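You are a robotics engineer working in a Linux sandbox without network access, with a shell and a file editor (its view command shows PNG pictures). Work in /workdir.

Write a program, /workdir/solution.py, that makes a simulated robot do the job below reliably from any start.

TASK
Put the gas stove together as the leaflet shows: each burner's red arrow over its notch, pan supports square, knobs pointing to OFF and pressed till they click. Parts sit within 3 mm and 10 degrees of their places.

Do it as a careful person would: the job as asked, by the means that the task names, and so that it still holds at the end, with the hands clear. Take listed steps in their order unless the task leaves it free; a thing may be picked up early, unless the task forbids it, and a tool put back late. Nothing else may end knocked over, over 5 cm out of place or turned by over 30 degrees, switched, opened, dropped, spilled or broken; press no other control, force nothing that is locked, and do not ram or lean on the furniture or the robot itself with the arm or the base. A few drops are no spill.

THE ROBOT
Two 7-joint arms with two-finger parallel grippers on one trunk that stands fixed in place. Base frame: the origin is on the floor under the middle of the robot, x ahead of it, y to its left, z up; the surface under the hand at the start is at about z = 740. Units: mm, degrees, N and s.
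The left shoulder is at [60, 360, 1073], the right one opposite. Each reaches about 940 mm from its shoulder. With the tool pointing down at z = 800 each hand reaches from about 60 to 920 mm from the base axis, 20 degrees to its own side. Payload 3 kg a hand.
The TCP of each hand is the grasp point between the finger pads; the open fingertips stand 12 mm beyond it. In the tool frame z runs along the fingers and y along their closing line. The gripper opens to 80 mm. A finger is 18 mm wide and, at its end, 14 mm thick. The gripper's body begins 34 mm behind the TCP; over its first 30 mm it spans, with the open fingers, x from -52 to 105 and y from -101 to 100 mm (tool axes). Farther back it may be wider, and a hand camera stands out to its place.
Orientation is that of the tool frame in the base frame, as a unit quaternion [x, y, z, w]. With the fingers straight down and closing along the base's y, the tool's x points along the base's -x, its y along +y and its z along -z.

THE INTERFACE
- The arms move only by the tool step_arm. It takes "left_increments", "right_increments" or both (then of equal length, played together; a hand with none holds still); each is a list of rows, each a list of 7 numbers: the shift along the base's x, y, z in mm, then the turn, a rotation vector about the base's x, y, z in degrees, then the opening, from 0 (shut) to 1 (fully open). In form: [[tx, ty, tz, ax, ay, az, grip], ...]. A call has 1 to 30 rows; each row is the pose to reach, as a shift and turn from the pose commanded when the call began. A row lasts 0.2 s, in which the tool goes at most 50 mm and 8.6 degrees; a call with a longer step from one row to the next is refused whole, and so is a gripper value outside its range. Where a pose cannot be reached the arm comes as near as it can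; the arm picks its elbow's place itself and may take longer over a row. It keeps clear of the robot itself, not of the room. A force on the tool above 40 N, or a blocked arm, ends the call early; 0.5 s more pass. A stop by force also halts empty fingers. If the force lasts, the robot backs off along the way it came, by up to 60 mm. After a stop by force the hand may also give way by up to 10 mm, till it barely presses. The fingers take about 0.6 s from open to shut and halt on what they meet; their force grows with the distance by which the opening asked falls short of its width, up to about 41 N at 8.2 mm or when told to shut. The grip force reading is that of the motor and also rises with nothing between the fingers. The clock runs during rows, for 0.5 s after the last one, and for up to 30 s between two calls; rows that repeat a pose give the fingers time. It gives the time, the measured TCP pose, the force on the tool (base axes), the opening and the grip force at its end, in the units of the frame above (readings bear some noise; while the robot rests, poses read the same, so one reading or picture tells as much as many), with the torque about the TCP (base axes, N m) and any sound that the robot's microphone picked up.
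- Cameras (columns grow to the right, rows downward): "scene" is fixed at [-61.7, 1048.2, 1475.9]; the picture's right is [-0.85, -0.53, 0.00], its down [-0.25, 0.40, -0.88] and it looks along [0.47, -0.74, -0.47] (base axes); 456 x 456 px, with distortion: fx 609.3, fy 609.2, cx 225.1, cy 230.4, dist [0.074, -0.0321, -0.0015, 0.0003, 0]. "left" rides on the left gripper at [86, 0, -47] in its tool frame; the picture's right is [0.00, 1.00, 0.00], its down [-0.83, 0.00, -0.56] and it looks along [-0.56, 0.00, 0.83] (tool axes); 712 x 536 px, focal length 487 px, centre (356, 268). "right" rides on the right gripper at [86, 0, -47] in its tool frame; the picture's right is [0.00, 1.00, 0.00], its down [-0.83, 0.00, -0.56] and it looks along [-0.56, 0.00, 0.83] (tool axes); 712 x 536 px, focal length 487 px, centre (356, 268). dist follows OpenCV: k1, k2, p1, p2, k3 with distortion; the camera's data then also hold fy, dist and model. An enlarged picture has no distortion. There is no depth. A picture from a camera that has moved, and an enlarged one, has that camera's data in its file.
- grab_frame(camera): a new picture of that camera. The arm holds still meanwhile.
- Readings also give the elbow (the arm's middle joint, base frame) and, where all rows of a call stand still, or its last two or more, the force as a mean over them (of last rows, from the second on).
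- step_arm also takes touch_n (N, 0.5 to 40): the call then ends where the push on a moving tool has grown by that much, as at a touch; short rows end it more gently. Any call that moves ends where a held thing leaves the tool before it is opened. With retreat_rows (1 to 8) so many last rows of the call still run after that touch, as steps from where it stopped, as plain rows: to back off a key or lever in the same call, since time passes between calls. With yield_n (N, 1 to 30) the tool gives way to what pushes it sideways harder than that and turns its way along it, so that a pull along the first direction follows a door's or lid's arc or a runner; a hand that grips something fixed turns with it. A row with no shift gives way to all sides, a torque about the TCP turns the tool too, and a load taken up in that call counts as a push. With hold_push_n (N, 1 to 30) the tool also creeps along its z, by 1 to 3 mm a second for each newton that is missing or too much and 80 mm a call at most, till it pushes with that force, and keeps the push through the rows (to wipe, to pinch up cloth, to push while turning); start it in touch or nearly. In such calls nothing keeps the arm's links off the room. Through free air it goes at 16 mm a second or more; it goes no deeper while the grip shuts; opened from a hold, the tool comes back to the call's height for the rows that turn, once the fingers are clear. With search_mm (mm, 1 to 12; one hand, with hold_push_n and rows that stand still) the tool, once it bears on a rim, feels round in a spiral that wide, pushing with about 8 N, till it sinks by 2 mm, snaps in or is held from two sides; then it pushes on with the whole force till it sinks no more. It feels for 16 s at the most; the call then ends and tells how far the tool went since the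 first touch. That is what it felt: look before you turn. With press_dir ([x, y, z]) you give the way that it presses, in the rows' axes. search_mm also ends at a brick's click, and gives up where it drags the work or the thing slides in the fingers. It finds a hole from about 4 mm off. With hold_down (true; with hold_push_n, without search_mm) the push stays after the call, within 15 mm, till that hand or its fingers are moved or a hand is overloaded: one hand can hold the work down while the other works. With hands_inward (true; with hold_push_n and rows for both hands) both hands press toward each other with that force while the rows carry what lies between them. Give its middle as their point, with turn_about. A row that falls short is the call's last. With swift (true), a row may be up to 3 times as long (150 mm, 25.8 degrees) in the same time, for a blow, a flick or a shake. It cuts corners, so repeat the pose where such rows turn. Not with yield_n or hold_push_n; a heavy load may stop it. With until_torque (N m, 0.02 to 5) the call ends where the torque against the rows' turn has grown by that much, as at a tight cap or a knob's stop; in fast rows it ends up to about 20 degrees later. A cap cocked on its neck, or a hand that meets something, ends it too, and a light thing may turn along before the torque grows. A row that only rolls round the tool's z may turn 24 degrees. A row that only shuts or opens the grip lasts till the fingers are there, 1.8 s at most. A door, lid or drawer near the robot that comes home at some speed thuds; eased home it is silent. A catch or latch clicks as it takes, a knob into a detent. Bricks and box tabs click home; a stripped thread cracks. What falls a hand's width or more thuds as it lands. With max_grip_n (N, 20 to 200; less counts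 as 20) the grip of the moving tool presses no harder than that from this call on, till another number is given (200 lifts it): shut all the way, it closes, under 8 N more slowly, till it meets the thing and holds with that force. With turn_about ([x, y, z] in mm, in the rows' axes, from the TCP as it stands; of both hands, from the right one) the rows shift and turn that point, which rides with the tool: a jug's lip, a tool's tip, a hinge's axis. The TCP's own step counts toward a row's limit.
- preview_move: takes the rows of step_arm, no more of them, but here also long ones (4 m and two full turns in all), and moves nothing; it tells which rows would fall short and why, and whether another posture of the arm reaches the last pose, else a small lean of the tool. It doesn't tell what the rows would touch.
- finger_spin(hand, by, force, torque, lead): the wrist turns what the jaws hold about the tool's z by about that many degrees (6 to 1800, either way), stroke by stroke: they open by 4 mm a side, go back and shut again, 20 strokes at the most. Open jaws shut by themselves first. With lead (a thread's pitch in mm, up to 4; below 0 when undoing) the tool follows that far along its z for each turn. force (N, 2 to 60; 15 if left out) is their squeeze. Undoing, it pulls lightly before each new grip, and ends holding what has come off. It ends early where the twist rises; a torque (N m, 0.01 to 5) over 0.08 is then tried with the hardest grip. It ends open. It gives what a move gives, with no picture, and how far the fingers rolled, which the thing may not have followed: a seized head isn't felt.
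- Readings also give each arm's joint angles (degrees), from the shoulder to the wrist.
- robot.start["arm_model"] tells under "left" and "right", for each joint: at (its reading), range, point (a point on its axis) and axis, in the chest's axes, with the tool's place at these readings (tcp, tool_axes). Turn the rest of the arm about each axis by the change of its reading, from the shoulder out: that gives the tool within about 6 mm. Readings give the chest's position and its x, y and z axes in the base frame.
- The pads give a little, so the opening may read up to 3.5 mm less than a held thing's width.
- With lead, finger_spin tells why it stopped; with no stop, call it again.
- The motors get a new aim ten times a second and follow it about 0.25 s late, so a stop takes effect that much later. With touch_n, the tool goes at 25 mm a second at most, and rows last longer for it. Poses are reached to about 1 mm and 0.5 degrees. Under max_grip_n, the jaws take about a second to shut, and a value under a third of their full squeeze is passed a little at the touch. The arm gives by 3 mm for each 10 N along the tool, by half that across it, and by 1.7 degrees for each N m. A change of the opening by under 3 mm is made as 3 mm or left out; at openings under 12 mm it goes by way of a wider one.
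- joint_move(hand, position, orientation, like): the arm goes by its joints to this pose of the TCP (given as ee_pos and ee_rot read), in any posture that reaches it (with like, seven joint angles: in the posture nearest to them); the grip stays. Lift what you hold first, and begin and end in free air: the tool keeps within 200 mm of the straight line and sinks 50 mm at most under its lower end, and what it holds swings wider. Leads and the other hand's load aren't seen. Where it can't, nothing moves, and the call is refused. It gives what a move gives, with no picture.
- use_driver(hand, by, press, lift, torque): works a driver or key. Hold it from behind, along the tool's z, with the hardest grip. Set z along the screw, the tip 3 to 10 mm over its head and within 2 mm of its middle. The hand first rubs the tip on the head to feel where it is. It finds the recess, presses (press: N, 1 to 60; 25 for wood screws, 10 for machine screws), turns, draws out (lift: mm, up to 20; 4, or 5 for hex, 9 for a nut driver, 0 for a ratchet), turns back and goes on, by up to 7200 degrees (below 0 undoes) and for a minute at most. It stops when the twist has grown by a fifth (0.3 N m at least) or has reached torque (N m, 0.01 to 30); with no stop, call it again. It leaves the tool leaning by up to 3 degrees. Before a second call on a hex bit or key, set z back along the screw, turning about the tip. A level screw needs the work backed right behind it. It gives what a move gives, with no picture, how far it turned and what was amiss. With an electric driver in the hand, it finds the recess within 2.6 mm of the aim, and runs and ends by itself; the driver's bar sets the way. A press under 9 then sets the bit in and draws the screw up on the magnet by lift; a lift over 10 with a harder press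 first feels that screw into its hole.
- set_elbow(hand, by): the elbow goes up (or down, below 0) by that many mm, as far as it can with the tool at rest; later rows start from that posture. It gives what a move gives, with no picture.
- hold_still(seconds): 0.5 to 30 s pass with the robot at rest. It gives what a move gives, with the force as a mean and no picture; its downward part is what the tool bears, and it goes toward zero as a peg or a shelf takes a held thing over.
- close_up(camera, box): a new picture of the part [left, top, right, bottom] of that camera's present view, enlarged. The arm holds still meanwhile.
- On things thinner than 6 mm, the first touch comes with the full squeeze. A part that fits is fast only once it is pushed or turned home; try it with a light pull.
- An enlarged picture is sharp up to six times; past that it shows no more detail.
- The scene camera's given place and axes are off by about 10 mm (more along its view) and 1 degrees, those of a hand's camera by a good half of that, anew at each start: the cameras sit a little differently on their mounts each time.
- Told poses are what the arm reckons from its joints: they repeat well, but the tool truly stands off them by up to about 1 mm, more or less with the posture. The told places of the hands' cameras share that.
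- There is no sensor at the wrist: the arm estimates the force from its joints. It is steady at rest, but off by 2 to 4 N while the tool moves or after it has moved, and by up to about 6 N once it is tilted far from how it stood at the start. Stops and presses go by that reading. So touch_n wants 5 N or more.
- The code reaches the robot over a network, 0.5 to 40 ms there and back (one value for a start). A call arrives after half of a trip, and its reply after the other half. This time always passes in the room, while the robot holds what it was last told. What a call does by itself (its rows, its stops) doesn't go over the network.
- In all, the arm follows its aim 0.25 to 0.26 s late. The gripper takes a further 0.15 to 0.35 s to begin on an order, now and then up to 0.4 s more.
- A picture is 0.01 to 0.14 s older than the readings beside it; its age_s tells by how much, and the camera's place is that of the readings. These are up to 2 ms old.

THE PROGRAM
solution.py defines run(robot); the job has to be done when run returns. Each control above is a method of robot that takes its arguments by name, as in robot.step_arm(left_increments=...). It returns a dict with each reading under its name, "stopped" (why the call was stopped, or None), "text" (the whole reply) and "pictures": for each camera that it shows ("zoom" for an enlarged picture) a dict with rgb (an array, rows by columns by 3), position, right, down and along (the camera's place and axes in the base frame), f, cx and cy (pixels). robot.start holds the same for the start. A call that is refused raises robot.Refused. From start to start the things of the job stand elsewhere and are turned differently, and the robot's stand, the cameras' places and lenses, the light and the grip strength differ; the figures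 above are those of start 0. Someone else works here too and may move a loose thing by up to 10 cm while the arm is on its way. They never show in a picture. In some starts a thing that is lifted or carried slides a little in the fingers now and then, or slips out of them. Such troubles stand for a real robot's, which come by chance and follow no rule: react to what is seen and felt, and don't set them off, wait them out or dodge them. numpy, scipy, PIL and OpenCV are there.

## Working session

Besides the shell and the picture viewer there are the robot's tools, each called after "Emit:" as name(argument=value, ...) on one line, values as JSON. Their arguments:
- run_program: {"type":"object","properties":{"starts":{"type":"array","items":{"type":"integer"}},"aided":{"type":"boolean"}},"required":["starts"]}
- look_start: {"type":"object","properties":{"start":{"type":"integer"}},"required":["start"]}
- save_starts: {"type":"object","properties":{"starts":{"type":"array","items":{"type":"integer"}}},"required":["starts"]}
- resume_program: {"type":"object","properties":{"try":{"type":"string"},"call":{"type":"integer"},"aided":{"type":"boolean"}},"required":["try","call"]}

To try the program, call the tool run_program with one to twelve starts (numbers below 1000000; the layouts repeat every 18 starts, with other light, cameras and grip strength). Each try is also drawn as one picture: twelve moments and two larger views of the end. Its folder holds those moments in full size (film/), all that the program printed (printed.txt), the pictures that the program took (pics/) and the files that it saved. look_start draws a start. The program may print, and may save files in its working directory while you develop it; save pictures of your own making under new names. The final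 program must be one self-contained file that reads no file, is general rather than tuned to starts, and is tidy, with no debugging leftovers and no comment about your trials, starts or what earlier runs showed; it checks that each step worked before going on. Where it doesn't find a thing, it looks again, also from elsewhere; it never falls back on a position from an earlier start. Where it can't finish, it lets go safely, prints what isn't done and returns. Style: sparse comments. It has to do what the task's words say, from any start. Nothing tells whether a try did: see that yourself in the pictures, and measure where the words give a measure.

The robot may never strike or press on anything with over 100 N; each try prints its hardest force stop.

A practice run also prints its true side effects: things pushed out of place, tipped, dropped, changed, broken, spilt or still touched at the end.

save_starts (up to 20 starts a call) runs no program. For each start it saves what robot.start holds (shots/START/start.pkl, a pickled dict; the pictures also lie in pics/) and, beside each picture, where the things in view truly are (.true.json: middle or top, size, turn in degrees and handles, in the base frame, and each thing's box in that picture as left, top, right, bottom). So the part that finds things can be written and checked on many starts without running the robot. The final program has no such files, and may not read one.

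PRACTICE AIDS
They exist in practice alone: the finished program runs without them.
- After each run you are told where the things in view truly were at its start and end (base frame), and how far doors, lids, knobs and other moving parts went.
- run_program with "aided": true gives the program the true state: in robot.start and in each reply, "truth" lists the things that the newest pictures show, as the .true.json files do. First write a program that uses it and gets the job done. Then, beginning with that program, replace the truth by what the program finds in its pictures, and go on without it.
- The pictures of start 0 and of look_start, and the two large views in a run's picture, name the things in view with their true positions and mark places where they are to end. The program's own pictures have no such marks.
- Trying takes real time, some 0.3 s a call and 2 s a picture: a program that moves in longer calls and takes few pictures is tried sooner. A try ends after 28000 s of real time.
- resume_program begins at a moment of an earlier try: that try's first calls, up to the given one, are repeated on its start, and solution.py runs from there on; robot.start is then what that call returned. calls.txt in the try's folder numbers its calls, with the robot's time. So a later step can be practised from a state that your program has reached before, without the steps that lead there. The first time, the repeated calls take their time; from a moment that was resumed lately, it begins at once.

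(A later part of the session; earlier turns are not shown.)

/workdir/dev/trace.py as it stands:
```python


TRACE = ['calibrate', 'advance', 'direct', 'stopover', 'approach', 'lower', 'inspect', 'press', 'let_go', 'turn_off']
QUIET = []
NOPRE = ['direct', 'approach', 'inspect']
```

```bash
cd /workdir; python3 - <<'EOF'
import cv2,numpy as np,glob
ims=[]
for n in ('226','240','279','290','296','305','308','337','343'):
    im=cv2.imread(glob.glob('runs/034_start1025/pics/%s_*.png'%n)[0]); cv2.putText(im,n,(5,30),0,1,(0,255,255),2)
    ims.append(cv2.resize(im,None,fx=.55,fy=.55,interpolation=cv2.INTER_AREA))
cv2.imwrite('dev/b.png',np.vstack([np.hstack(ims[i:i+3]) for i in (0,3,6)]))
EOF
sed -n '196,303p' runs/034_start1025/calls.txt | awk '{printf "%s:%s:%s ", $1,$2,substr($4,1,4)}'
```

```text
196:240.1:grab 197:241.3:step 198:243.8:step 199:244.9:step 200:246.8:step 201:247.7:step 202:249.2:step 203:253.1:step 204:257.0:step 205:257.1:prev 206:260.4:step 207:261.4:hold 208:261.4:grab 209:266.7:step 210:266.7:prev 211:266.7:prev 212:266.7:prev 213:266.7:prev 214:266.8:prev 215:266.8:prev 216:266.8:prev 217:266.8:prev 218:266.8:prev 219:266.8:prev 220:266.9:prev 221:266.9:prev 222:266.9:prev 223:266.9:prev 224:266.9:prev 225:266.9:prev 226:267.2:prev 227:267.2:prev 228:267.3:prev 229:267.3:prev 230:268.4:step 231:272.1:step 232:273.1:hold 233:273.1:grab 234:275.9:step 235:276.9:hold 236:276.9:grab 237:278.2:step 238:280.7:step 239:281.8:step 240:283.6:step 241:284.7:step 242:286.2:step 243:286.2:prev 244:288.1:step 245:289.2:hold 246:289.2:grab 247:294.5:step 248:294.5:prev 249:294.5:prev 250:294.6:prev 251:294.6:prev 252:294.6:prev 253:295.7:step 254:301.6:step 255:302.6:hold 256:302.6:grab 257:308.5:step 258:308.5:prev 259:311.6:step 260:312.7:hold 261:312.7:grab 262:316.9:step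 263:316.9:prev 264:317.0:prev 265:317.0:prev 266:317.0:prev 267:317.0:prev 268:322.3:step 269:323.3:hold 270:323.3:grab 271:326.3:step 272:327.3:hold 273:327.3:grab 274:328.6:step 275:331.1:step 276:332.2:step 277:333.9:step 278:335.0:step 279:336.7:step 280:338.5:step 281:339.9:step 282:343.4:step 283:344.5:step 284:346.2:step 285:347.7:step 286:347.9:prev 287:347.9:prev 288:352.4:step 289:352.4:prev 290:352.4:prev 291:352.4:prev 292:352.5:prev 293:352.5:prev 294:352.5:prev 295:352.5:prev 296:352.5:prev 297:353.7:step 298:359.6:step 299:360.6:hold 300:360.6:grab 301:366.5:step 302:366.5:prev 303:369.8:step 
```

View /workdir/dev/b.png

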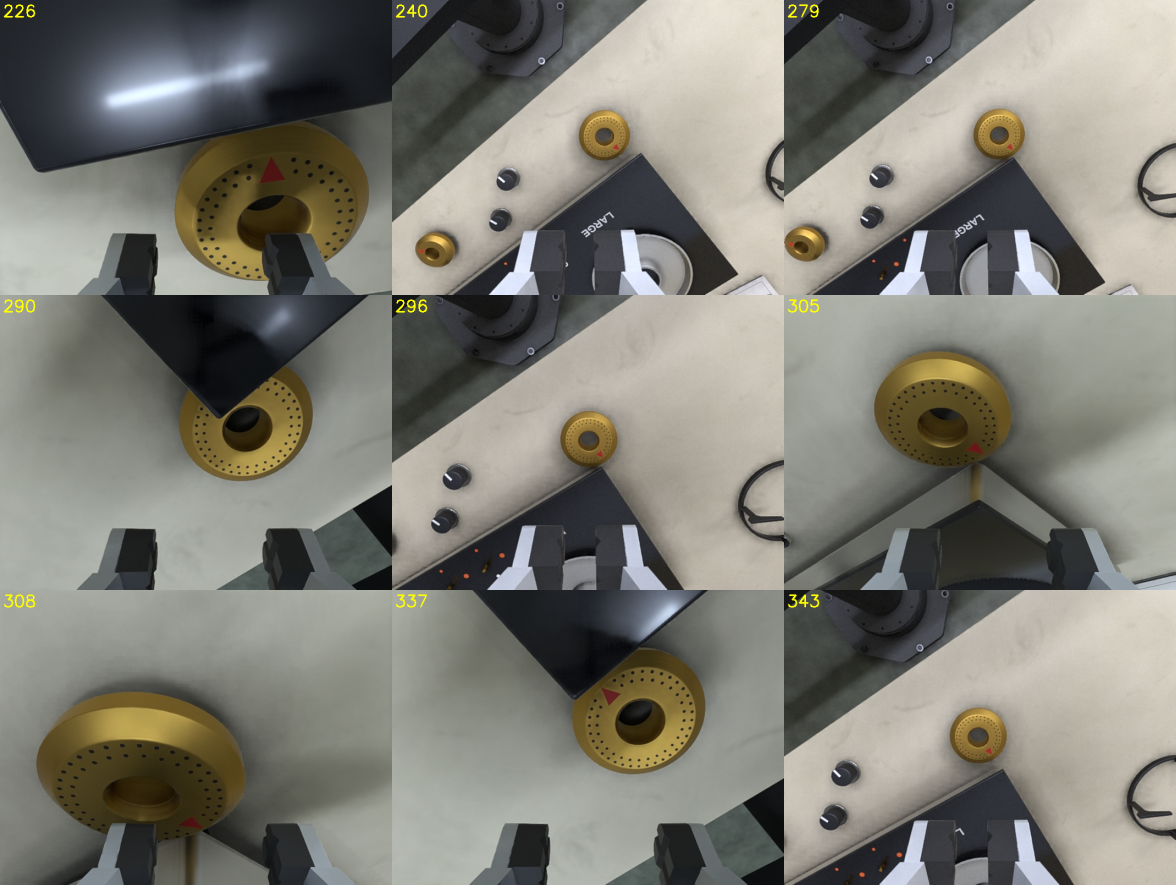

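```bash
cd /workdir && ls && ls runs | tail -30 && cat runs/034_start1025/printed.txt && sed -n 265,300p runs/034_start1025/calls.txt
```

```text
dev
old
pics
runs
shots
solution.py
src
start0
031_start12
031_start13
031_start15
031_start17
031_start2
031_start3
031_start8
031_start9
032_start1
032_start10
032_start12
032_start3
033_start1008
033_start1009
033_start1010
033_start1011
033_start1012
033_start1013
033_start1014
033_start1015
033_start1016
033_start1017
033_start1018
033_start1019
034_start1020
034_start1021
034_start1022
034_start1023
034_start1024
034_start1025
drip ring: it slipped from the right hand
large burner: it slipped from the right hand
large burner: it slipped from the left hand
large burner: the right arm fell short
large burner: the large burner would not go down
large burner: the large burner would not go down
large burner: the large burner would not go down
large burner: the large burner would not go down
large burner: the large burner would not go down
large burner: the large burner would not go down
large burner: the large burner would not go down
large burner: the large burner would not go down
large burner: it slipped from the left hand
a large burner could not be fitted
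not done: the left large burner
not done: the right small burner
not done: the left pan support
not done: the right pan support
not done: the left knob
not done: the right knob
265 317.0 s preview_move
266 317.0 s preview_move
267 317.0 s preview_move
268 322.3 s step_arm
269 323.3 s hold_still
270 323.3 s grab_frame
271 326.3 s step_arm
272 327.3 s hold_still
273 327.3 s grab_frame
274 328.6 s step_arm
275 331.1 s step_arm
276 332.2 s step_arm
277 333.9 s step_arm
278 335.0 s step_arm
279 336.7 s step_arm
280 338.5 s step_arm
281 339.9 s step_arm
282 343.4 s step_arm
283 344.5 s step_arm
284 346.2 s step_arm
285 347.7 s step_arm
286 347.9 s preview_move
287 347.9 s preview_move
288 352.4 s step_arm
289 352.4 s preview_move
290 352.4 s preview_move
291 352.4 s preview_move
292 352.5 s preview_move
293 352.5 s preview_move
294 352.5 s preview_move
295 352.5 s preview_move
296 352.5 s preview_move
297 353.7 s step_arm
298 359.6 s step_arm
299 360.6 s hold_still
300 360.6 s grab_frame
```

```bash
cd /workdir && cat src/4_arm.py src/5_room.py
```

```text
# ---------------------------------------------------------------- the arms

LENS = np.array([86.0, 0.0, -47.0])
GAZE = unit([-0.56, 0.0, 0.83])
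FAST, LADEN, SLOW, LIFT, GENTLE = (45.0, 7.0), (30.0, 5.0), (15.0, 2.0), (12.0, 4.0), (8.0, 2.0)


class Trouble(Exception):
    """A step did not go as planned."""


class Slip(Trouble):
    """The held part is out of the fingers."""


class Stuck(Exception):
    """The job can't be taken any further."""


def eased(steps):
    """Shares of the way, row by row, for a move of so many full steps with a soft start and end."""
    rows = np.arange(int(np.ceil(steps)) + 2) + 0.5
    speeds = np.minimum(np.minimum(rows, rows[::-1]) / 2, 1)
    return np.cumsum(speeds) / speeds.sum()


def dot(a, b):
    return (a * b).sum(-1)


class Arm:
    def __init__(self, robot, side):
        self.robot, self.side, self.sign = robot, side, 1 if side == "left" else -1
        self.reading, self.asked = robot.start, 80.0
        self.shoulder = np.add(robot.start["chest position"], robot.start["arm_model"][side]["point"][0])
        self.home, self.posture = self.pose, self.joints
        self.rest = tool(self.shoulder + [400, self.sign * 230, 0], self.sign * 30)
        self.mount, self.stove, self.sockets = np.zeros(6), None, {}
        self.load, self.grip, self.clicked = None, None, False

    @property
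    def pose(self):
        pose = frame(self.reading[self.side + "_ee_pos"])
        pose[:3, :3] = Rotation.from_quat(self.reading[self.side + "_ee_rot"]).as_matrix()
        return pose

    @property
    def opening(self):
        return self.reading[self.side + "_opening"]

    @property
    def force(self):
        return self.reading[self.side + "_contact_force"]

    @property
    def joints(self):
        return list(self.reading[self.side + "_joint angles"])

    def bearing(self, points):
        out = points - self.shoulder
        return np.degrees(np.arctan2(out[..., 1], out[..., 0]))

    def wrist_turn(self, poses):
        """The tool's yaw at the middle of the wrist's range, and how far these poses are turned from that."""
        yaw = np.degrees(np.arctan2(-poses[..., 1, 0] - poses[..., 0, 1], poses[..., 1, 1] - poses[..., 0, 0]))
        middle = self.bearing(poses[..., :3, 3]) - 45 * self.sign
        return middle, wrap(yaw - middle)

    def strain(self, poses):
        """How awkward these tool poses are for the arm: 0 at ease, infinite out of reach."""
        axis = poses[..., :3, 2]
        hub = poses[..., :3, 3] - 207 * axis - self.shoulder
        outward = unit(hub - axis * dot(hub, axis)[..., None])
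        wrist = hub - 88 * outward
        span = norm(wrist, axis=-1)
        dip = (np.arccos(np.clip((span ** 2 + 393 ** 2 - 327 ** 2) / (2 * 393 * span), -1, 1)) + np.radians(12)
               - np.arcsin(wrist[..., 2] / span))[..., None]
        forearm = unit(wrist * [1, 1, 0]) * np.cos(dip) - UP * np.sin(dip)
        bend = np.degrees(np.arctan2(dot(forearm, outward), dot(forearm, axis)))
        turn = np.abs(self.wrist_turn(poses)[1])
        excess = np.maximum([(span - 660) / 28, (300 - span) / 25, (turn - 115) / 20], 0)
        return np.where(excess.max(0) < 2, (excess ** 2).sum(0) + np.clip((17 - bend) / 5, 0, 4) ** 2, np.inf)

    def path(self, start, goal, shares):
        """Poses on the straight way from start to goal, turning the way round that the wrist can."""
        yaws = [sum(self.wrist_turn(pose)) for pose in (start, goal)]
        tilts = [turn_between(np.eye(4), frame(yaw=-yaw) @ pose @ FLIP) for yaw, pose in zip(yaws, (start, goal))]
        first, last = (np.r_[pose[:3, 3], tilt, yaw] for pose, tilt, yaw in zip((start, goal), tilts, yaws))
        points = first + np.outer(shares, last - first)
        return np.array([frame(p[:3], p[6]) @ twist(np.r_[0, 0, 0, p[3:6]]) @ FLIP for p in points])

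    def rows(self, origin, poses):
        return [[*map(float, pose[:3, 3] - origin[:3, 3]), *map(float, turn_between(origin, pose)), self.asked / 80]
                for pose in poses]

    def step(self, rows, **options):
        try:
            self.reading = self.robot.step_arm(**{self.side + "_increments": rows}, **options)
        except self.robot.Refused as refusal:
            raise Trouble(f"the {self.side} arm refused: {refusal}") from refusal
        for line in self.reading["text"].splitlines():
            self.clicked |= line.startswith("heard") and ("snap" in line or "click" in line)
        if self.load and "left the tool" in (self.reading["stopped"] or ""):
            raise Slip(f"it slipped from the {self.side} hand")
        return self.reading["stopped"]

    def go(self, goal, pace, **options):
        """Goes straight to the goal; returns why it was stopped, if it was."""
        start = origin = self.pose
        turn = 4 * norm(turn_between(*self.path(start, goal, [0, 0.25])))
        steps = max(norm(goal[:3, 3] - start[:3, 3]) / pace[0], turn / pace[1], 0.1)
        legs = int(np.ceil(steps / 24))
        for leg in range(legs):
            poses = self.path(start, goal, (leg + eased(steps / legs)) / legs)
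            stopped = self.step(self.rows(origin, poses), **options)
            if stopped:
                return stopped
            origin = poses[-1]
        return None

    def miss(self, goal):
        return norm(goal[:3, 3] - self.pose[:3, 3]) + norm(turn_between(self.pose, goal))

    def move(self, goal, pace=FAST, within=8):
        for _ in range(2):
            stopped = self.go(goal, pace)
            if stopped:
                raise Trouble(f"the {self.side} arm {stopped}")
            if self.miss(goal) < within:
                return
        raise Trouble(f"the {self.side} arm fell short")

    def settle(self, goal, point=(0, 0, 0)):
        """Moves to the goal and trims the pose until this point of the tool is over its place."""
        for _ in range(4):
            self.move(goal, GENTLE)
            if norm((carry(goal, point) - carry(self.pose, point))[:2]) < 0.6 and self.miss(goal) < 2:
                return

    def feel(self, goal, force=7.0, step=2.5):
        """Moves slowly until it touches; returns how far short of the goal's height it stays."""
        stopped = self.go(goal, (step, 1.0), touch_n=force)
        if stopped and "as was asked" not in stopped:
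            raise Trouble(f"the {self.side} arm {stopped}")
        return self.pose[2, 3] - goal[2, 3]

    def jaws(self, opening):
        if opening != self.asked:
            self.asked = float(opening)
            self.step(self.rows(self.pose, [self.pose]))

    def unwind(self):
        """Brings an empty arm that has wound itself up back to its first posture."""
        if not self.load and np.abs(self.joints[:5:2]).max() > 100:
            self.go(shifted(self.pose, UP * max(self.rest[2, 3] - self.pose[2, 3], 0)), FAST)
            at, turned = self.rest[:3, 3].tolist(), Rotation.from_matrix(self.rest[:3, :3]).as_quat().tolist()
            with suppress(self.robot.Refused):
                self.reading = self.robot.joint_move(hand=self.side, position=at, orientation=turned, like=self.posture)

    def reaches(self, goals):
        poses, start = [], self.pose
        for goal in goals:
            poses += list(self.path(start, goal, [0.25, 0.5, 0.75, 1] if norm(turn_between(start, goal)) > 10 else [1]))
            start = goal
        try:
            reply = self.robot.preview_move(**{self.side + "_increments": self.rows(self.pose, poses)})
        except self.robot.Refused:
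            return True
        return "fall short" not in reply["text"]

    def look(self):
        self.reading = self.robot.hold_still(seconds=0.5)
        picture = self.robot.grab_frame(camera=self.side)["pictures"][self.side]
        return View(picture, self.mount, self.pose, self.opening, self.stove)


# ---------------------------------------------------------------- room for the hand

def outline(x0, x1, y0, y1, z):
    corners = np.array([[x0, y0, z], [x1, y0, z], [x1, y1, z], [x0, y1, z]], float)
    return np.vstack([np.linspace(a, b, int(norm(b - a) / 9) + 1, endpoint=False)
                      for a, b in zip(corners, np.roll(corners, -1, 0))])


def hand_points(opening):
    """Points round the fingers (but for their last 5 mm), the body, the camera and the wrist, in the tool frame."""
    finger = np.vstack([outline(-9, 9, 0, 14, 7), outline(-10, 10, 0, 17, -10), outline(-11, 11, 0, 26, -26)])
    finger[:, 1] += opening / 2
    wrist = [radial(np.arange(0, 360, 20.0)) * r + UP * z for r, z in ((52, -105), (65, -160), (75, -230))]
    return np.vstack([finger, finger * [1, -1, 1], outline(-21, 21, -101, 101, -34), outline(-28, 28, -103, 103, -55),
                      outline(-52, -28, -18, 18, -45), outline(55, 105, -18, 18, -45), *wrist])


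def beyond(*sides):
    """The signed distance from a convex body, given that from each of its sides."""
    sides = np.stack(sides)
    return norm(np.maximum(sides, 0), axis=0) + np.minimum(sides.max(0), 0)


def clearance(stove, bodies, poses, points):
    """For each tool pose, the least distance of these points from table, stove, leaflet and the bodies."""
    world = points @ np.swapaxes(poses[..., :3, :3], -1, -2) + poses[..., None, :3, 3]
    x, y, z = np.moveaxis(carry(inv(stove), world), -1, 0)
    body = beyond(np.maximum(GLASS_FRONT - x, x - GLASS_BACK), abs(y) - GLASS_HALF_WIDTH, z)
    leaflet = beyond(GLASS_BACK + 56 + 0.5 * z - x, abs(y) - GLASS_HALF_WIDTH - 25, z - 205)
    gap = np.minimum(z + GLASS_HEIGHT, np.minimum(body, leaflet))
    for shape, pose in bodies:
        x, y, z = np.moveaxis(carry(inv(pose), world), -1, 0)
        gap = np.minimum(gap, beyond(np.hypot(x, y) - shape.radius, np.maximum(z - shape.height, -z)))
    return gap.min(-1)


def crowding(gap):
    return np.where(gap > 3, (np.maximum(16 - gap, 0) / 7) ** 2, np.inf)


class Handling:
    """How a kind of part is taken and set down; grasps are tool poses in the part's frame."""

    def __init__(self, grasps, costs, opening, widths, release, seat, entry, play=(2.5, 3, 8, 6), drop=0, turns=(0,),
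                 holds=None):
        self.grasps, self.costs = np.array(grasps), np.array(costs, float)
        self.holds = self.grasps if holds is None else np.array(holds)
        self.opening, self.widths, self.release = opening, widths, release
        self.seat, self.entry, self.play, self.drop = seat, entry, play, drop
        self.turns = np.array([frame(yaw=turn) for turn in turns])


def ring_handling():
    """Pinched by its slanting rim, a ring hangs level from a hand that is rolled by the rim's slant."""
    ways = [(yaw, side) for yaw in range(0, 360, 15) for side in (1, -1)]
    return Handling([frame(yaw=yaw) @ tool([0, side * 75.5, 16.2]) for yaw, side in ways], np.zeros(len(ways)),
                    opening=24, widths=(0.7, 10), release=11, seat=frame(), entry=20, drop=7, turns=range(0, 360, 15),
                    holds=[frame(yaw=yaw) @ tool([0, side * 80.3, 15.1], roll=-35 * side) for yaw, side in ways])


def round_handling(offsets, tip_heights, pitches, **rest):
    """Grasps from all sides; the deep and upright ones are preferred."""
    grasps, costs = [], []
    for yaw, offset, tips, pitch in product(range(0, 360, 10), offsets, tip_heights, pitches):
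        z = tips + np.abs(radial(pitch)) @ [12, 9, 0]
        grasps.append(frame(yaw=yaw) @ tool([0, offset, z], pitch=pitch))
        costs.append((4 if pitch < 0 else 2) * (pitch / max(pitches)) ** 2 + 0.7 * (tips - tip_heights[0]))
    return Handling(grasps, costs, **rest)


def support_handling():
    """Pinched by the top of a prong, best near the middle."""
    ways = list(product(range(0, 360, 90), (45, 62), range(-42, 10, 6)))
    return Handling([frame(yaw=yaw) @ tool([-out, 0, 48], pitch=pitch) for yaw, out, pitch in ways],
                    [((pitch + 12) / 20) ** 2 + 0.3 * (out - 45) for _, out, pitch in ways], opening=28,
                    widths=(1.5, 7), release=22, seat=frame([0, 0, 3.2]), entry=6, turns=range(0, 360, 90))


BURNER_SEAT = frame([0, 0, 8], yaw=180)
HANDLING = {
    RING: ring_handling(),
    LARGE: round_handling((-26.5, 26.5), (13, 15.5), (-8, 0, 8), opening=39, widths=(27, 34), release=36,
                          seat=BURNER_SEAT, entry=12),
    SMALL: round_handling((0,), (4, 8, 13), range(-16, 25, 8), opening=80, widths=(63, 70), release=78,
                          seat=BURNER_SEAT, entry=12),
    SUPPORT: support_handling(),
    KNOB: round_handling((0,), (7.5, 11, 14), range(-24, 25, 8), opening=44, widths=(27, 34), release=42,
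                         seat=frame([0, 0, 3]), entry=12.5, play=(1, 2.5, 3, 1)),
}
```

```bash
cd /workdir && cat src/6_workplace.py
```

```text
# ---------------------------------------------------------------- the workplace

STEPS = [(RING, 1), (RING, -1), (LARGE, 1), (SMALL, -1), (SUPPORT, 1), (SUPPORT, -1), (KNOB, 1), (KNOB, -1)]
TABLE_HEIGHT = 740.0
OUTLOOKS = [(400, 0, 20), (300, 40, 30), (330, -40, 5)]
PROOF = {RING: (0.52, 0), SUPPORT: (0.38, 0.36), LARGE: (0.45, 0.12), SMALL: (0.45, 0.12), KNOB: (0.5, 0.7)}


class Thing:
    def __init__(self, shape, pose):
        self.shape, self.pose = shape, pose
        self.seated = self.clicked = self.rejected = False
        self.twists = 0


def share_shown(shape, view, pose):
    return view.sees(carry(pose, shape.hull())).mean()


def recognise(shape, views, pose, shift, rise, tilt):
    """The pose of a part of this shape near this one, or None."""
    pose, score = fit(shape, views, pose, shift, rise, tilt, 180)
    least_score, least_mark = PROOF[shape]
    if score < least_score or max(share_shown(shape, view, pose) for view in views) < 0.35:
        return None
    return pose if mark_strength(shape, views, pose) > least_mark else None


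class Workplace:
    """What is known of the stove and the parts, and how the hands get about among them."""

    def __init__(self, robot):
        self.arms = {1: Arm(robot, "left"), -1: Arm(robot, "right")}
        self.stove, self.things = None, []

    @property
    def table(self):
        return self.stove[2, 3] - GLASS_HEIGHT

    def bodies(self, *apart_from):
        """The things that stand in the way, but for those round the middle of these poses."""
        bodies = [(thing.shape, thing.pose) for thing in self.things]
        bodies += [(SOCKETS[side], self.stove @ frame([SOCKET_X, side * SOCKET_Y, 0])) for side in (1, -1)]
        bodies += [(SPINDLE, self.stove @ frame([0, side * SPINDLE_Y, 0])) for side in (1, -1)]
        return [(shape, pose) for shape, pose in bodies if all(apart(pose, other) > 12 for other in apart_from)]

    def gap(self, poses, points, *apart_from):
        if self.stove is None:
            return np.full(len(poses), 99.0)
        return clearance(self.stove, self.bodies(*apart_from), poses, points)

    def effort(self, arm, poses, opening, *apart_from):
        cost = arm.strain(poses)
        within = np.isfinite(cost)
        if within.any():
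            cost[within] += crowding(self.gap(poses[within], hand_points(opening), *apart_from))
        return cost

    def make_way(self, arm):
        other = self.arms[-arm.sign]
        other.unwind()
        if other.miss(other.rest) > 30:
            self.cross(other, other.rest, within=30)
        arm.unwind()

    def travel(self, arm, goal):
        self.make_way(arm)
        self.cross(arm, goal)

    def cross(self, arm, goal, within=8):
        """Goes to the goal, rising no more than the things between demand."""
        start, points, pace, margin = arm.pose, hand_points(arm.opening), FAST, 25
        if arm.load:
            points, pace, margin = np.vstack([points, carry(arm.grip, arm.load.shape.hull())]), LADEN, 14

        def clear(first, last):
            return self.gap(arm.path(first, last, np.linspace(0, 1, 40)), points).min() > margin

        floors = np.arange(min(start[2, 3], goal[2, 3], 1150), 1200, 10)
        raised = [[shifted(pose, UP * max(floor - pose[2, 3], 0)) for pose in (start, goal)] for floor in floors]
        first, last = next((pair for pair in raised if clear(*pair)), raised[-1])
        if arm.load:
            first = next((lower for lower, _ in raised if clear(lower, last)), first)
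        for pose in (first, last, goal):
            if arm.miss(pose) > 4:
                arm.move(pose, pace, within)

    def look_at(self, arm, point, distance, turn=0.0, pitch=25.0):
        """A picture of the point from about this side and pitch."""
        ways = [(t, p, d) for t in range(-60, 61, 20) for p in range(-25, 36, 5) for d in (1, 1.3, 1.7)]
        poses = np.array([tool(point, arm.bearing(point) + turn + t, p) @ frame(-LENS - GAZE * distance * d)
                          for t, p, d in ways])
        detours = [(t / 30) ** 2 + ((p - pitch) / 15) ** 2 + 10 * (d - 1) for t, p, d in ways]
        costs = self.effort(arm, poses, 110) + detours
        self.make_way(arm)
        for i in np.argsort(costs)[:48:4]:
            if np.isfinite(costs[i]) and arm.reaches([poses[i]]):
                self.cross(arm, poses[i], within=30)
                return arm.look()
        raise Trouble(f"the {arm.side} camera can't be brought there")

    def find_stove(self, arm):
        level = TABLE_HEIGHT + GLASS_HEIGHT
        for pitch, x, y in product((15, -5), (600, 450, 720), (-150, 100, -400, 330)):
            with suppress(Trouble):
                found = match_dots(self.look_at(arm, np.array([x, y, level]), 380, pitch=pitch), level)
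                if found:
                    self.stove = found[0]
                    return
        raise Trouble("the stove was not found")

    def calibrate(self, arm):
        """Finds the camera's mounting error, and the stove and its sockets as this arm reckons them."""
        sightings = []
        outlooks = [(0, 0, 320, 0, 20), (0, 0, 170, 55, 15), (0, 0, 170, -55, 15), (0, 0, 170, 0, -20),
                    (10, 0, 160, 0, 30), (0, -70, 220, 25, 5), (0, 70, 220, -25, 5), (40, 0, 240, 0, 0),
                    (0, 0, 200, 80, 0), (0, 0, 200, -80, 0), (0, 0, 190, 30, -15), (0, 0, 190, -30, -15)]
        for x, y, distance, turn, pitch in outlooks:
            with suppress(Trouble):
                view = self.look_at(arm, carry(self.stove, [x, y, 0]), distance, turn, pitch)
                found = match_dots(view, self.stove[2, 3])
                if found:
                    sightings.append((view, found[1]))
            if len(sightings) >= 4:
                arm.mount, arm.stove, error = calibrate(sightings, self.stove, np.zeros(6))
                if len(sightings) >= 6 and error < 0.5:
                    break
        if arm.stove is None:
            raise Trouble(f"the {arm.side} camera could not make out the stove's dials")
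        self.stove = arm.stove
        arm.sockets = {side: arm.stove @ frame([SOCKET_X, side * SOCKET_Y, 0]) for side in (1, -1)}
        for side in {1, arm.sign}:
            with suppress(Trouble):
                socket = arm.sockets[side]
                seen, score = fit(SOCKETS[side], [self.look_at(arm, socket[:3, 3], 170)], socket, 2.5, 0.3, 0.01, 0)
                if score > 0.45 and apart(seen, socket) < 3:
                    arm.sockets[side] = seen

    def over_stove(self, pose):
        return over_glass(*carry(inv(self.stove), pose[:3, 3])[:2])

    def on_table(self, pose):
        return abs(pose[2, 3] - self.table) < 3 and lean(pose) < 3

    def loose(self, shape):
        return [thing for thing in self.things if thing.shape is shape and not thing.seated]

    def missing(self):
        wanted = [shape for shape, _ in STEPS]
        return [shape for shape in HANDLING if sum(t.shape is shape for t in self.things) < wanted.count(shape)]

    def is_known(self, shape, pose):
        return any(thing.shape is shape and apart(thing.pose, pose) < shape.radius for thing in self.things)

    def upright_parts(self, view, shape, on_stove=False):
        """The poses of parts of this shape that the picture shows standing where none was known."""
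        level = self.stove[2, 3] if on_stove else self.table
        for guess in candidates(shape, view, level, 4, shape.radius):
            if self.over_stove(guess) == on_stove and not self.is_known(shape, guess):
                pose = recognise(shape, [view], guess @ frame(yaw=heading(self.stove)), 5, 1, 0.1)
                if pose is not None:
                    yield pose

    def note(self, view, on_stove=False):
        for shape in self.missing():
            for pose in self.upright_parts(view, shape, on_stove):
                if shape in self.missing():
                    self.things.append(Thing(shape, pose))

    def leaning_parts(self, view, shape):
        """The poses at which the picture seems to show such a part lying on other things, the clearest first."""
        poses = [pose for rise in (20, 50, 75, 95) for pose in candidates(shape, view, self.table + rise, 8, 20)]
        for shift, rise, tilt in ((10, 14, 18), (6, 8, 10)):
            poses = [align(shape, [view], pose, [shift, shift, rise, tilt, tilt, 0], [ROUND], np.zeros(3))[0]
                     for pose in poses]
        poses = [recognise(shape, [view], pose, 3, 3, 4) for pose in poses if not self.is_known(shape, pose)]
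        return sorted((pose for pose in poses if pose is not None), key=lambda pose: -agreement(shape, [view], pose))

    def note_leaning(self, view):
        for shape in self.missing():
            for pose in self.leaning_parts(view, shape)[:1]:
                middle = pose[:3, 3]
                views = [self.look_at(self.arm_for(middle), middle, 130 + 1.7 * shape.radius, turn, 15)
                         for turn in (40, -40)]
                pose = recognise(shape, views, pose, 10, 14, 8)
                if pose is None or self.is_known(shape, pose):
                    continue
                if min(agreement(shape, [each], pose) for each in views) > PROOF[shape][0]:
                    self.things.append(Thing(shape, pose))

    def review(self, view, target):
        """Brings up to date the loose parts that have been moved into this picture."""
        for shape in HANDLING:
            others = [thing for thing in self.loose(shape) if thing is not target]
            for pose in self.upright_parts(view, shape) if others else ():
                nearest = min(others, key=lambda thing: apart(thing.pose, pose))
                if apart(nearest.pose, pose) < 130:
                    nearest.pose = pose

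    def forget(self, near, reach):
        self.things = [t for t in self.things if t.seated or t.clicked or apart(t.pose, near) > reach]

    def arm_for(self, point):
        return self.arms[1 if point[1] > self.stove[1, 3] else -1]

    def survey(self, shapes, near=None):
        """Looks over the table and the stove, first round this pose, until these parts are accounted for."""
        spots = [(-110, -150), (-30, -440), (230, -430), (-110, 150), (-30, 440), (230, 430)]
        points = [carry(self.stove, [x, y, -GLASS_HEIGHT]) for x, y in spots]
        points += [carry(self.stove, [100, side * SOCKET_Y, 0]) for side in (1, -1)]
        if near is not None:
            points = [near[:3, 3]] + sorted(points, key=lambda point: norm(point - near[:3, 3]))
        for outlook, point in product(OUTLOOKS, points):
            if not set(shapes) & set(self.missing()):
                return
            with suppress(Trouble):
                view = self.look_at(self.arm_for(point), point, *outlook)
                self.note(view)
                if self.over_stove(frame(point)):
                    self.note(view, on_stove=True)
                if outlook != OUTLOOKS[0]:
                    self.note_leaning(view)
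```

```bash
cd /workdir && cat src/7_job.py
```

```text
# ---------------------------------------------------------------- the job

Plan = namedtuple("Plan", "cost arm thing pick grasp hold goal")
NUDGES = [(0, 0, 0), (0, 0, 0), (0, 0, 4), (0, 0, -4), (3, 0, 0), (-3, 0, 0), (0, 3, 0), (0, -3, 0),
          (0, 0, 8), (0, 0, -8)]


def nearest_turn(shape, pose, like):
    """Of the poses that look the same as this one, the one that is turned most like the other."""
    turn = wrap(heading(inv(pose) @ like))
    return pose @ frame(yaw=turn - wrap(turn, shape.period) if shape.period else turn)


def alike(one, other):
    pairs = (one.pick, other.pick), (one.goal @ one.hold, other.goal @ other.hold)
    return one.arm is other.arm and all(apart(a, b) < 25 and norm(turn_between(a, b)) < 22 for a, b in pairs)


class Job(Workplace):
    def __init__(self, robot):
        super().__init__(robot)
        self.done, self.failed = {}, []

    def seat(self, arm, shape, side):
        base = arm.stove @ frame([0, side * SPINDLE_Y, 0]) if shape is KNOB else arm.sockets[side]
        return base @ HANDLING[shape].seat

    def skid_risk(self, thing, picks):
        """Pinched by one side, the large burner skids that way if it slips: not to the edge, nor into other parts."""
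        if thing.shape is not LARGE:
            return 0
        sides = unit((picks[:, :3, 3] - thing.pose[:3, 3]) * [1, 1, 0])
        tracks = thing.pose[:3, 3] + sides[:, None] * np.arange(40, 200, 30)[:, None]
        blocked = [(norm(tracks - other.pose[:3, 3], axis=-1) < LARGE.radius + other.shape.radius + 10).any(1)
                   for other in self.things if other is not thing and not other.seated]
        return 14 * np.maximum(0.2 - sides @ self.stove[:3, 0], 0) + 4 * np.any(blocked, 0)

    def plans(self, arm, thing, goals, costs):
        """Ways for the arm to bring the thing to one of these poses, which differ only in their turn."""
        how = HANDLING[thing.shape]
        picks = thing.pose @ how.grasps
        picking = how.costs + self.skid_risk(thing, picks) + self.effort(arm, picks, how.opening, thing.pose)
        for i in np.flatnonzero(np.isfinite(picking)):
            ends = shifted(goals @ how.holds[i], UP * how.drop)
            swing = abs(sum(arm.wrist_turn(ends)) - sum(arm.wrist_turn(picks[i])))
            total = picking[i] + costs + self.effort(arm, ends, how.release, goals[0], thing.pose) + swing / 150
            if np.isfinite(total.min()):
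                yield Plan(total.min(), arm, thing, picks[i], how.grasps[i], how.holds[i], goals[total.argmin()])

    def easiest(self, plans):
        """The easiest of these plans that its arm can follow, if any."""
        refused = []
        for plan in sorted(plans, key=lambda plan: plan.cost + 8 * sum(alike(plan, other) for other in self.failed)):
            if len(refused) < 25 and not any(alike(plan, other) for other in refused):
                lifted, end = shifted(plan.thing.pose @ plan.hold, UP * 110), plan.goal @ plan.hold
                self.make_way(plan.arm)
                if plan.arm.reaches([shifted(plan.pick, UP * 100), plan.pick, lifted, shifted(end, UP * 40), end]):
                    return plan
                refused.append(plan)
        return None

    def direct(self, things, side):
        plans = []
        for arm, thing in product(self.arms.values(), things):
            seat = self.seat(arm, thing.shape, side)
            plans += self.plans(arm, thing, seat @ HANDLING[thing.shape].turns, apart(thing.pose, seat) / 50)
        return self.easiest(plans)

    def stopover(self, thing, side):
        """A plan that sets the thing down on a free spot of the table from which its seat is easier to reach."""
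        seat = self.seat(self.arms[side], thing.shape, side)
        spots = [(-115, y) for y in range(-320, 321, 40)] if thing.shape.radius < 50 else []
        spots += product(range(-60, 241, 60), (-450, -380, 380, 450))
        spots = [self.stove @ frame([x, y, -GLASS_HEIGHT]) for x, y in spots]
        turns = np.arange(-180, 180, 20)
        costs = abs(wrap(heading(self.stove) + turns - heading(seat))) / 20 * (thing.shape.period == 360)
        for spot in sorted(spots, key=lambda spot: apart(spot, seat)):
            if all(apart(spot, other.pose) > thing.shape.radius + other.shape.radius + 25 for other in self.things):
                goals = np.array([spot @ frame(yaw=turn) for turn in turns])
                plan = self.easiest(plan for arm in self.arms.values() for plan in self.plans(arm, thing, goals, costs))
                if plan:
                    return plan
        return None

    def approach(self, plan):
        """Brings the open hand over the thing; False if things no longer lie as they were planned for."""
        arm, thing, shape, planned = plan.arm, plan.thing, plan.thing.shape, plan.thing.pose
        rise, tilt = (1, 0.1) if self.on_table(planned) else (3, 4)
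        arm.jaws(HANDLING[shape].opening)
        self.travel(arm, plan.pick @ frame([0, 0, -90]))
        view = arm.look()
        pose = recognise(shape, [view], planned, 8, rise, tilt)
        if pose is not None:
            thing.pose = pose = nearest_turn(shape, pose, planned)
            self.review(view, thing)
            gap = self.gap((pose @ plan.grasp)[None], hand_points(arm.opening), pose)
            if apart(pose, planned) > 6 or norm(turn_between(planned, pose)) > 8 or gap < 1:
                return False
            arm.move(pose @ frame(UP * 26) @ plan.grasp, LADEN)
            closer = arm.look()
            thing.pose, _ = fit(shape, [view, closer], pose, 2, rise / 2, tilt, 3 if shape.period else 0)
            if share_shown(shape, closer, pose) < 0.22 or agreement(shape, [closer], thing.pose) > 0.38:
                return True
        self.failed.append(plan)
        self.things.remove(thing)
        self.survey([shape], planned)
        return False

    def grasp(self, plan):
        arm, thing = plan.arm, plan.thing
        how, pick = HANDLING[thing.shape], thing.pose @ plan.grasp
        arm.settle(thing.pose @ frame(UP * 19) @ plan.grasp)
        if arm.feel(pick) > 2.5:
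            raise Trouble(f"the fingers met something above the {thing.shape.name}")
        arm.jaws(0)
        if not how.widths[0] < arm.opening < how.widths[1]:
            raise Trouble(f"the fingers did not close on the {thing.shape.name}")
        self.things.remove(thing)
        arm.load, arm.grip = thing, inv(plan.hold)

    def gauge(self, arm):
        """Sees how the held part sits in the hand; True if it sits as was thought."""
        view, shape = arm.look(), arm.load.shape
        if arm.opening < HANDLING[shape].widths[0]:
            raise Slip("the hand is empty")
        for bounds in (HANDLING[shape].play, (7, 7, 22, 10)):
            pose, score = fit(shape, [view], arm.pose @ arm.grip, *bounds, pivot=inv(arm.grip)[:3, 3])
            if score > 0.45:
                before, arm.grip = arm.grip, inv(arm.pose) @ pose
                return norm((arm.grip - before)[:3, 3]) < 1 and norm(turn_between(before, arm.grip)) < 1.5
        return True

    def lower(self, arm, goal, nudges):
        """Carries the held part to the goal and feels for its way down there; False if it stays up."""
        how, keyed = HANDLING[arm.load.shape], arm.load.shape in (LARGE, SMALL)
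        self.travel(arm, shifted(goal @ inv(arm.grip), UP * (how.entry + 12)))
        for x, y, turn in nudges:
            if turn and not keyed:
                continue
            aim, arm.clicked = goal @ frame([x, y, 0], turn), False
            for _ in range(4):
                steady = self.gauge(arm)
                arm.settle(shifted(aim @ inv(arm.grip), UP * (how.entry + (3 if steady else 8))), arm.grip[:3, 3])
                if steady:
                    break
            bottom = shifted(aim @ inv(arm.grip), UP * how.drop)
            short = arm.feel(bottom)
            if keyed and 4 <= short < how.entry - 1:
                short = arm.feel(bottom, force=12)
            if short < (4 if keyed else 3):
                arm.load.clicked = arm.clicked
                return True
            arm.move(shifted(aim @ inv(arm.grip), UP * (how.entry + 8)), GENTLE)
        return False

    def release(self, arm):
        thing, arm.load = arm.load, None
        thing.pose, thing.rejected = shifted(arm.pose @ arm.grip, -UP * HANDLING[thing.shape].drop), False
        self.things.append(thing)
        arm.jaws(HANDLING[thing.shape].release)
        if abs(arm.pose[2, 1]) > 0.25:
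            arm.move(arm.pose @ frame([0, 0, -22]), GENTLE)
        arm.move(shifted(arm.pose, UP * 55), SLOW)

    def put_back(self, arm):
        """Sets the held part down where it was taken from or, failing that, on whatever lies below."""
        try:
            self.travel(arm, shifted(arm.load.pose @ inv(arm.grip), UP * 30))
        except Trouble as trouble:
            if isinstance(trouble, Slip):
                raise
        height = (arm.pose @ arm.grip)[2, 3] - self.table - HANDLING[arm.load.shape].drop
        arm.feel(shifted(arm.pose, -UP * height))
        self.release(arm)

    def let_go(self, arm, slipped):
        """Frees the hand after trouble, and looks for what has fallen."""
        if arm.load and not slipped:
            with suppress(Trouble):
                self.put_back(arm)
        last_seen = arm.pose @ arm.grip if arm.load else None
        arm.load = None
        if arm.asked == 0:
            arm.jaws(min(arm.opening + 12, 80))
        arm.go(shifted(arm.pose, UP * 70), LADEN)
        if last_seen is not None:
            self.forget(last_seen, 300)
            self.survey(HANDLING, last_seen)

    @contextmanager
    def guarded(self, plan):
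        try:
            yield
        except Trouble as trouble:
            if not isinstance(trouble, Slip):
                self.failed.append(plan)
            self.let_go(plan.arm, isinstance(trouble, Slip))
            raise

    def fetch(self, shape, side):
        """Brings a part of this shape to its seat, or at least nearer to it."""
        things = [thing for thing in self.loose(shape) if not self.on_table(thing.pose)] or self.loose(shape)
        direct = self.direct(things, side)
        plan = direct or self.stopover(min(things, key=lambda thing: -side * thing.pose[1, 3]), side)
        if not plan:
            self.forget(self.stove, np.inf)
            self.survey(HANDLING)
            raise Trouble(f"no way was found to bring a {shape.name} to its place")
        with self.guarded(plan):
            if self.approach(plan):
                self.grasp(plan)
                plan.arm.move(shifted(plan.thing.pose @ plan.hold, UP * (90 if shape is RING else 45)), LIFT)
                if not self.lower(plan.arm, plan.goal, NUDGES if direct else NUDGES[:1]):
                    raise Trouble(f"the {shape.name} would not go down")
                self.release(plan.arm)

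    def misturn(self, thing, side):
        seat, period = self.seat(self.arms[side], thing.shape, side), thing.shape.period
        return abs(wrap(heading(thing.pose) - heading(seat), period)) if period else 0

    def sits(self, thing, side, slack=1.0):
        """Whether the thing is in its seat; a knob may point anywhere."""
        seat = self.seat(self.arms[side], thing.shape, side)
        turn = 0 if thing.shape is KNOB else self.misturn(thing, side)
        rise = abs(thing.pose[2, 3] - seat[2, 3])
        return max(apart(thing.pose, seat) / 2.2, rise / 2.5, lean(thing.pose) / 3.5, turn / 6) < slack

    def inspect(self, thing, side):
        """Whether the thing is seen to sit in its place; its pose is brought up to date."""
        arm, shape, expected, views = self.arms[side], thing.shape, thing.pose, []
        middle = carry(self.seat(arm, shape, side), UP * shape.height / 2)
        for outlooks in (((0, 25), (0, -5)), ((50, 10), (-50, 10))):
            views += [self.look_at(arm, middle, 100 + 1.7 * shape.radius, turn, pitch) for turn, pitch in outlooks]
            pose = recognise(shape, views, expected, 5, 5, 6)
            if pose is not None:
                thing.pose = pose
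                if self.sits(thing, side):
                    return True
        if pose is None:
            self.things.remove(thing)
            self.survey([shape], thing.pose)
        return False

    def turn_off(self, arm, knob):
        """Turns the knob on its spindle until it points to OFF."""
        goal = self.seat(arm, KNOB, arm.sign)
        knob.pose, knob.twists = frame(goal[:3, 3], heading(knob.pose)), knob.twists + 1
        plan = self.easiest(self.plans(arm, knob, goal[None], 0))
        if not plan:
            raise Trouble("no way was found to turn the knob")
        with self.guarded(plan):
            arm.jaws(HANDLING[KNOB].opening)
            self.travel(arm, shifted(plan.pick, UP * 35))
            self.grasp(plan)
            arm.move(goal @ plan.hold, GENTLE)
            self.release(arm)

    def press(self, arm, knob):
        """Presses the knob with the shut fingertips until it clicks."""
        poses = np.array([tool(carry(knob.pose, UP * (KNOB.height + 12)), yaw) for yaw in range(0, 360, 15)])
        swing = abs(sum(arm.wrist_turn(poses)) - sum(arm.wrist_turn(arm.pose)))
        costs = self.effort(arm, poses, 0, knob.pose) + swing / 90
        if not np.isfinite(costs.min()):
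            raise Trouble("there is no room to press the knob")
        pose, arm.clicked = poses[costs.argmin()], False
        arm.jaws(0)
        self.travel(arm, shifted(pose, UP * 10))
        try:
            arm.feel(shifted(pose, UP * -4), step=1.5)
            for _ in range(16):
                if arm.clicked or arm.force[2] > 34 or arm.step([[0, 0, -1.2, 0, 0, 0, 0]]):
                    break
        finally:
            knob.clicked = arm.clicked
            arm.move(shifted(pose, UP * 45), SLOW)
        if not knob.clicked:
            raise Trouble("the knob did not click")

    def advance(self, shape, side):
        """Takes this step one stage further: finds the part, fetches it, or checks and finishes it."""
        self.survey([shape])
        if not self.loose(shape):
            raise Stuck(f"no loose {shape.name} was found")
        thing = next((thing for thing in self.loose(shape) if self.sits(thing, side, 2) and not thing.rejected), None)
        if thing is None:
            self.fetch(shape, side)
        elif not self.inspect(thing, side):
            thing.rejected = not thing.clicked
        elif shape is KNOB and self.misturn(thing, side) > (8 if thing.clicked or thing.twists > 1 else 3.5):
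            self.turn_off(self.arms[side], thing)
        elif shape is KNOB and not thing.clicked:
            self.press(self.arms[side], thing)
        else:
            thing.seated, self.done[shape, side] = True, thing

    def complete(self, step):
        for _ in range(16):
            try:
                self.advance(*step)
            except Trouble as trouble:
                print(f"{step[0].name}: {trouble}")
            if step in self.done:
                return
        raise Stuck(f"a {step[0].name} could not be fitted")

    def work(self):
        self.find_stove(self.arms[-1])
        self.calibrate(self.arms[1])
        self.calibrate(self.arms[-1])
        self.survey(HANDLING)
        for step in STEPS:
            self.complete(step)
        for step in ((SUPPORT, -1), (SUPPORT, 1)):
            self.done.pop(step).seated = False
            self.complete(step)


def run(robot):
    job = Job(robot)
    try:
        job.work()
    except (Stuck, Trouble) as reason:
        print(reason)
    for arm in job.arms.values():
        with suppress(Trouble):
            job.cross(arm, arm.home)
    for shape, side in STEPS:
        if (shape, side) not in job.done:
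            print(f"not done: the {job.arms[side].side} {shape.name}")
```

```bash
cd /workdir && cp solution.py old/final_702dc912.py && cat dev/build.sh && cat > solution.py <<'EOF'
def run(robot):
    s = robot.start
    print(s.get("text"))
    print(s.get("stopped"))
    r = robot.grab_frame(camera="scene")
    for t in r.get("truth", []):
        print(t)
EOF
```

```text
#!/bin/bash
cd /workdir
cat src/[1-9]_*.py > solution.py
if [ "$1" != final ]; then cat dev/trace.py dev/hook.py >> solution.py; fi
python3 -c "import ast;ast.parse(open('solution.py').read())" && wc -l solution.py
```

Emit:
resume_program(try="034_start1025", call=277, aided=true)

```text
start 1025: the program ran to its end; ended at 334 s after 1 calls; force stops 1, the hardest at 40 N; side effects: stove large is still touched; picture: runs/035_start1025/film.png
truly, at the start (base frame, mm): burner drip ring middle [502.0, 264.0, 746.0], turned -110.0 degrees; large brass burner middle [447.0, 48.0, 754.0], turned 87.0 degrees; pan support middle [733.0, 301.0, 765.0], turned 65.0 degrees; burner drip ring middle [520.0, -526.0, 746.0], turned -153.0 degrees; small brass burner middle [437.0, -303.0, 754.0], turned -58.0 degrees; pan support middle [755.0, -574.0, 765.0], turned 161.0 degrees; gas knob middle [421.0, -108.0, 752.0], turned 96.0 degrees; gas knob middle [469.0, -173.0, 752.0], turned 107.0 degrees; gas stove middle [652.0, -150.0, 784.0], turned -90.0 degrees
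truly, at the end (base frame, mm): burner drip ring middle [672.0, -23.0, 814.0], turned -95.0 degrees; large brass burner middle [478.0, 97.0, 789.0], turned 98.0 degrees; pan support middle [733.0, 301.0, 765.0], turned 65.0 degrees; burner drip ring middle [673.0, -278.0, 814.0], turned -145.0 degrees; small brass burner middle [437.0, -303.0, 754.0], turned -58.0 degrees; pan support middle [755.0, -574.0, 765.0], turned 161.0 degrees; gas knob middle [421.0, -108.0, 752.0], turned 96.0 degrees; gas stove middle [652.0, -150.0, 784.0], turned -90.0 degrees
t: 333.9
left_ee_pos: [460.7, 590.7, 1072.9]
left_ee_rot: [-0.259, 0.966, -0.001, 0.001]
left_contact_force: [-0.2, 0.5, 0.1]
left_torque: [-0.06, -0.04, -0.05]
left_opening: 12.1
left_grip_force: 0.0
left_joint angles: [-13.7, -15.3, -15.4, 134.6, -4.6, 60.1, 3.7]
left_elbow: [48.1, 380.1, 1399.0]
right_ee_pos: [494.1, 116.1, 800.7]
right_ee_rot: [0.36, 0.931, -0.026, 0.057]
right_contact_force: [0.2, 2.7, -21.4]
right_torque: [0.33, 0.58, -0.02]
right_opening: 31.6
right_grip_force: 39.5
right_joint angles: [35.7, 40.2, 14.0, 103.4, -25.5, 40.4, 108.8]
right_elbow: [263.8, -188.9, 1262.9]
right joints allow a turn about the tool's z of: [50.0, -340.0]
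chest position: [0.3, 0.0, 1072.9]
chest axes: [[1.0, 0.0, -0.0003], [0.0, 1.0, -0.0001], [0.0003, 0.0001, 1.0]]
stops so far: 1, the hardest at 40 N
None
{'name': 'burner drip ring', 'centre': [672.0, -23.0, 814.0], 'size': [160.0, 160.0, 12.0], 'yaw': -95.0, 'tilt': 0, 'foot_top_z': [808.0, 820.0]}
{'name': 'large brass burner', 'centre': [478.0, 97.0, 789.0], 'size': [82.0, 80.0, 28.0], 'yaw': 98.0, 'tilt': 1, 'foot_top_z': [774.0, 804.0]}
{'name': 'pan support', 'centre': [733.0, 301.0, 765.0], 'size': [152.0, 152.0, 51.0], 'yaw': 65.0, 'tilt': 0, 'foot_top_z': [740.0, 791.0]}
{'name': 'burner drip ring', 'centre': [673.0, -278.0, 814.0], 'size': [160.0, 160.0, 12.0], 'yaw': -145.0, 'tilt': 0, 'foot_top_z': [808.0, 821.0]}
{'name': 'small brass burner', 'centre': [437.0, -303.0, 754.0], 'size': [68.0, 66.0, 28.0], 'yaw': -58.0, 'tilt': 0, 'foot_top_z': [740.0, 768.0]}
{'name': 'pan support', 'centre': [755.0, -574.0, 765.0], 'size': [152.0, 152.0, 51.0], 'yaw': 161.0, 'tilt': 0, 'foot_top_z': [740.0, 791.0]}
{'name': 'gas knob', 'centre': [421.0, -108.0, 752.0], 'size': [39.0, 37.0, 24.0], 'yaw': 96.0, 'tilt': 0, 'foot_top_z': [740.0, 764.0]}
{'name': 'gas stove', 'centre': [652.0, -150.0, 784.0], 'size': [500.0, 288.0, 88.0], 'yaw': -90.0, 'tilt': 0, 'foot_top_z': [740.0, 829.0]}
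```

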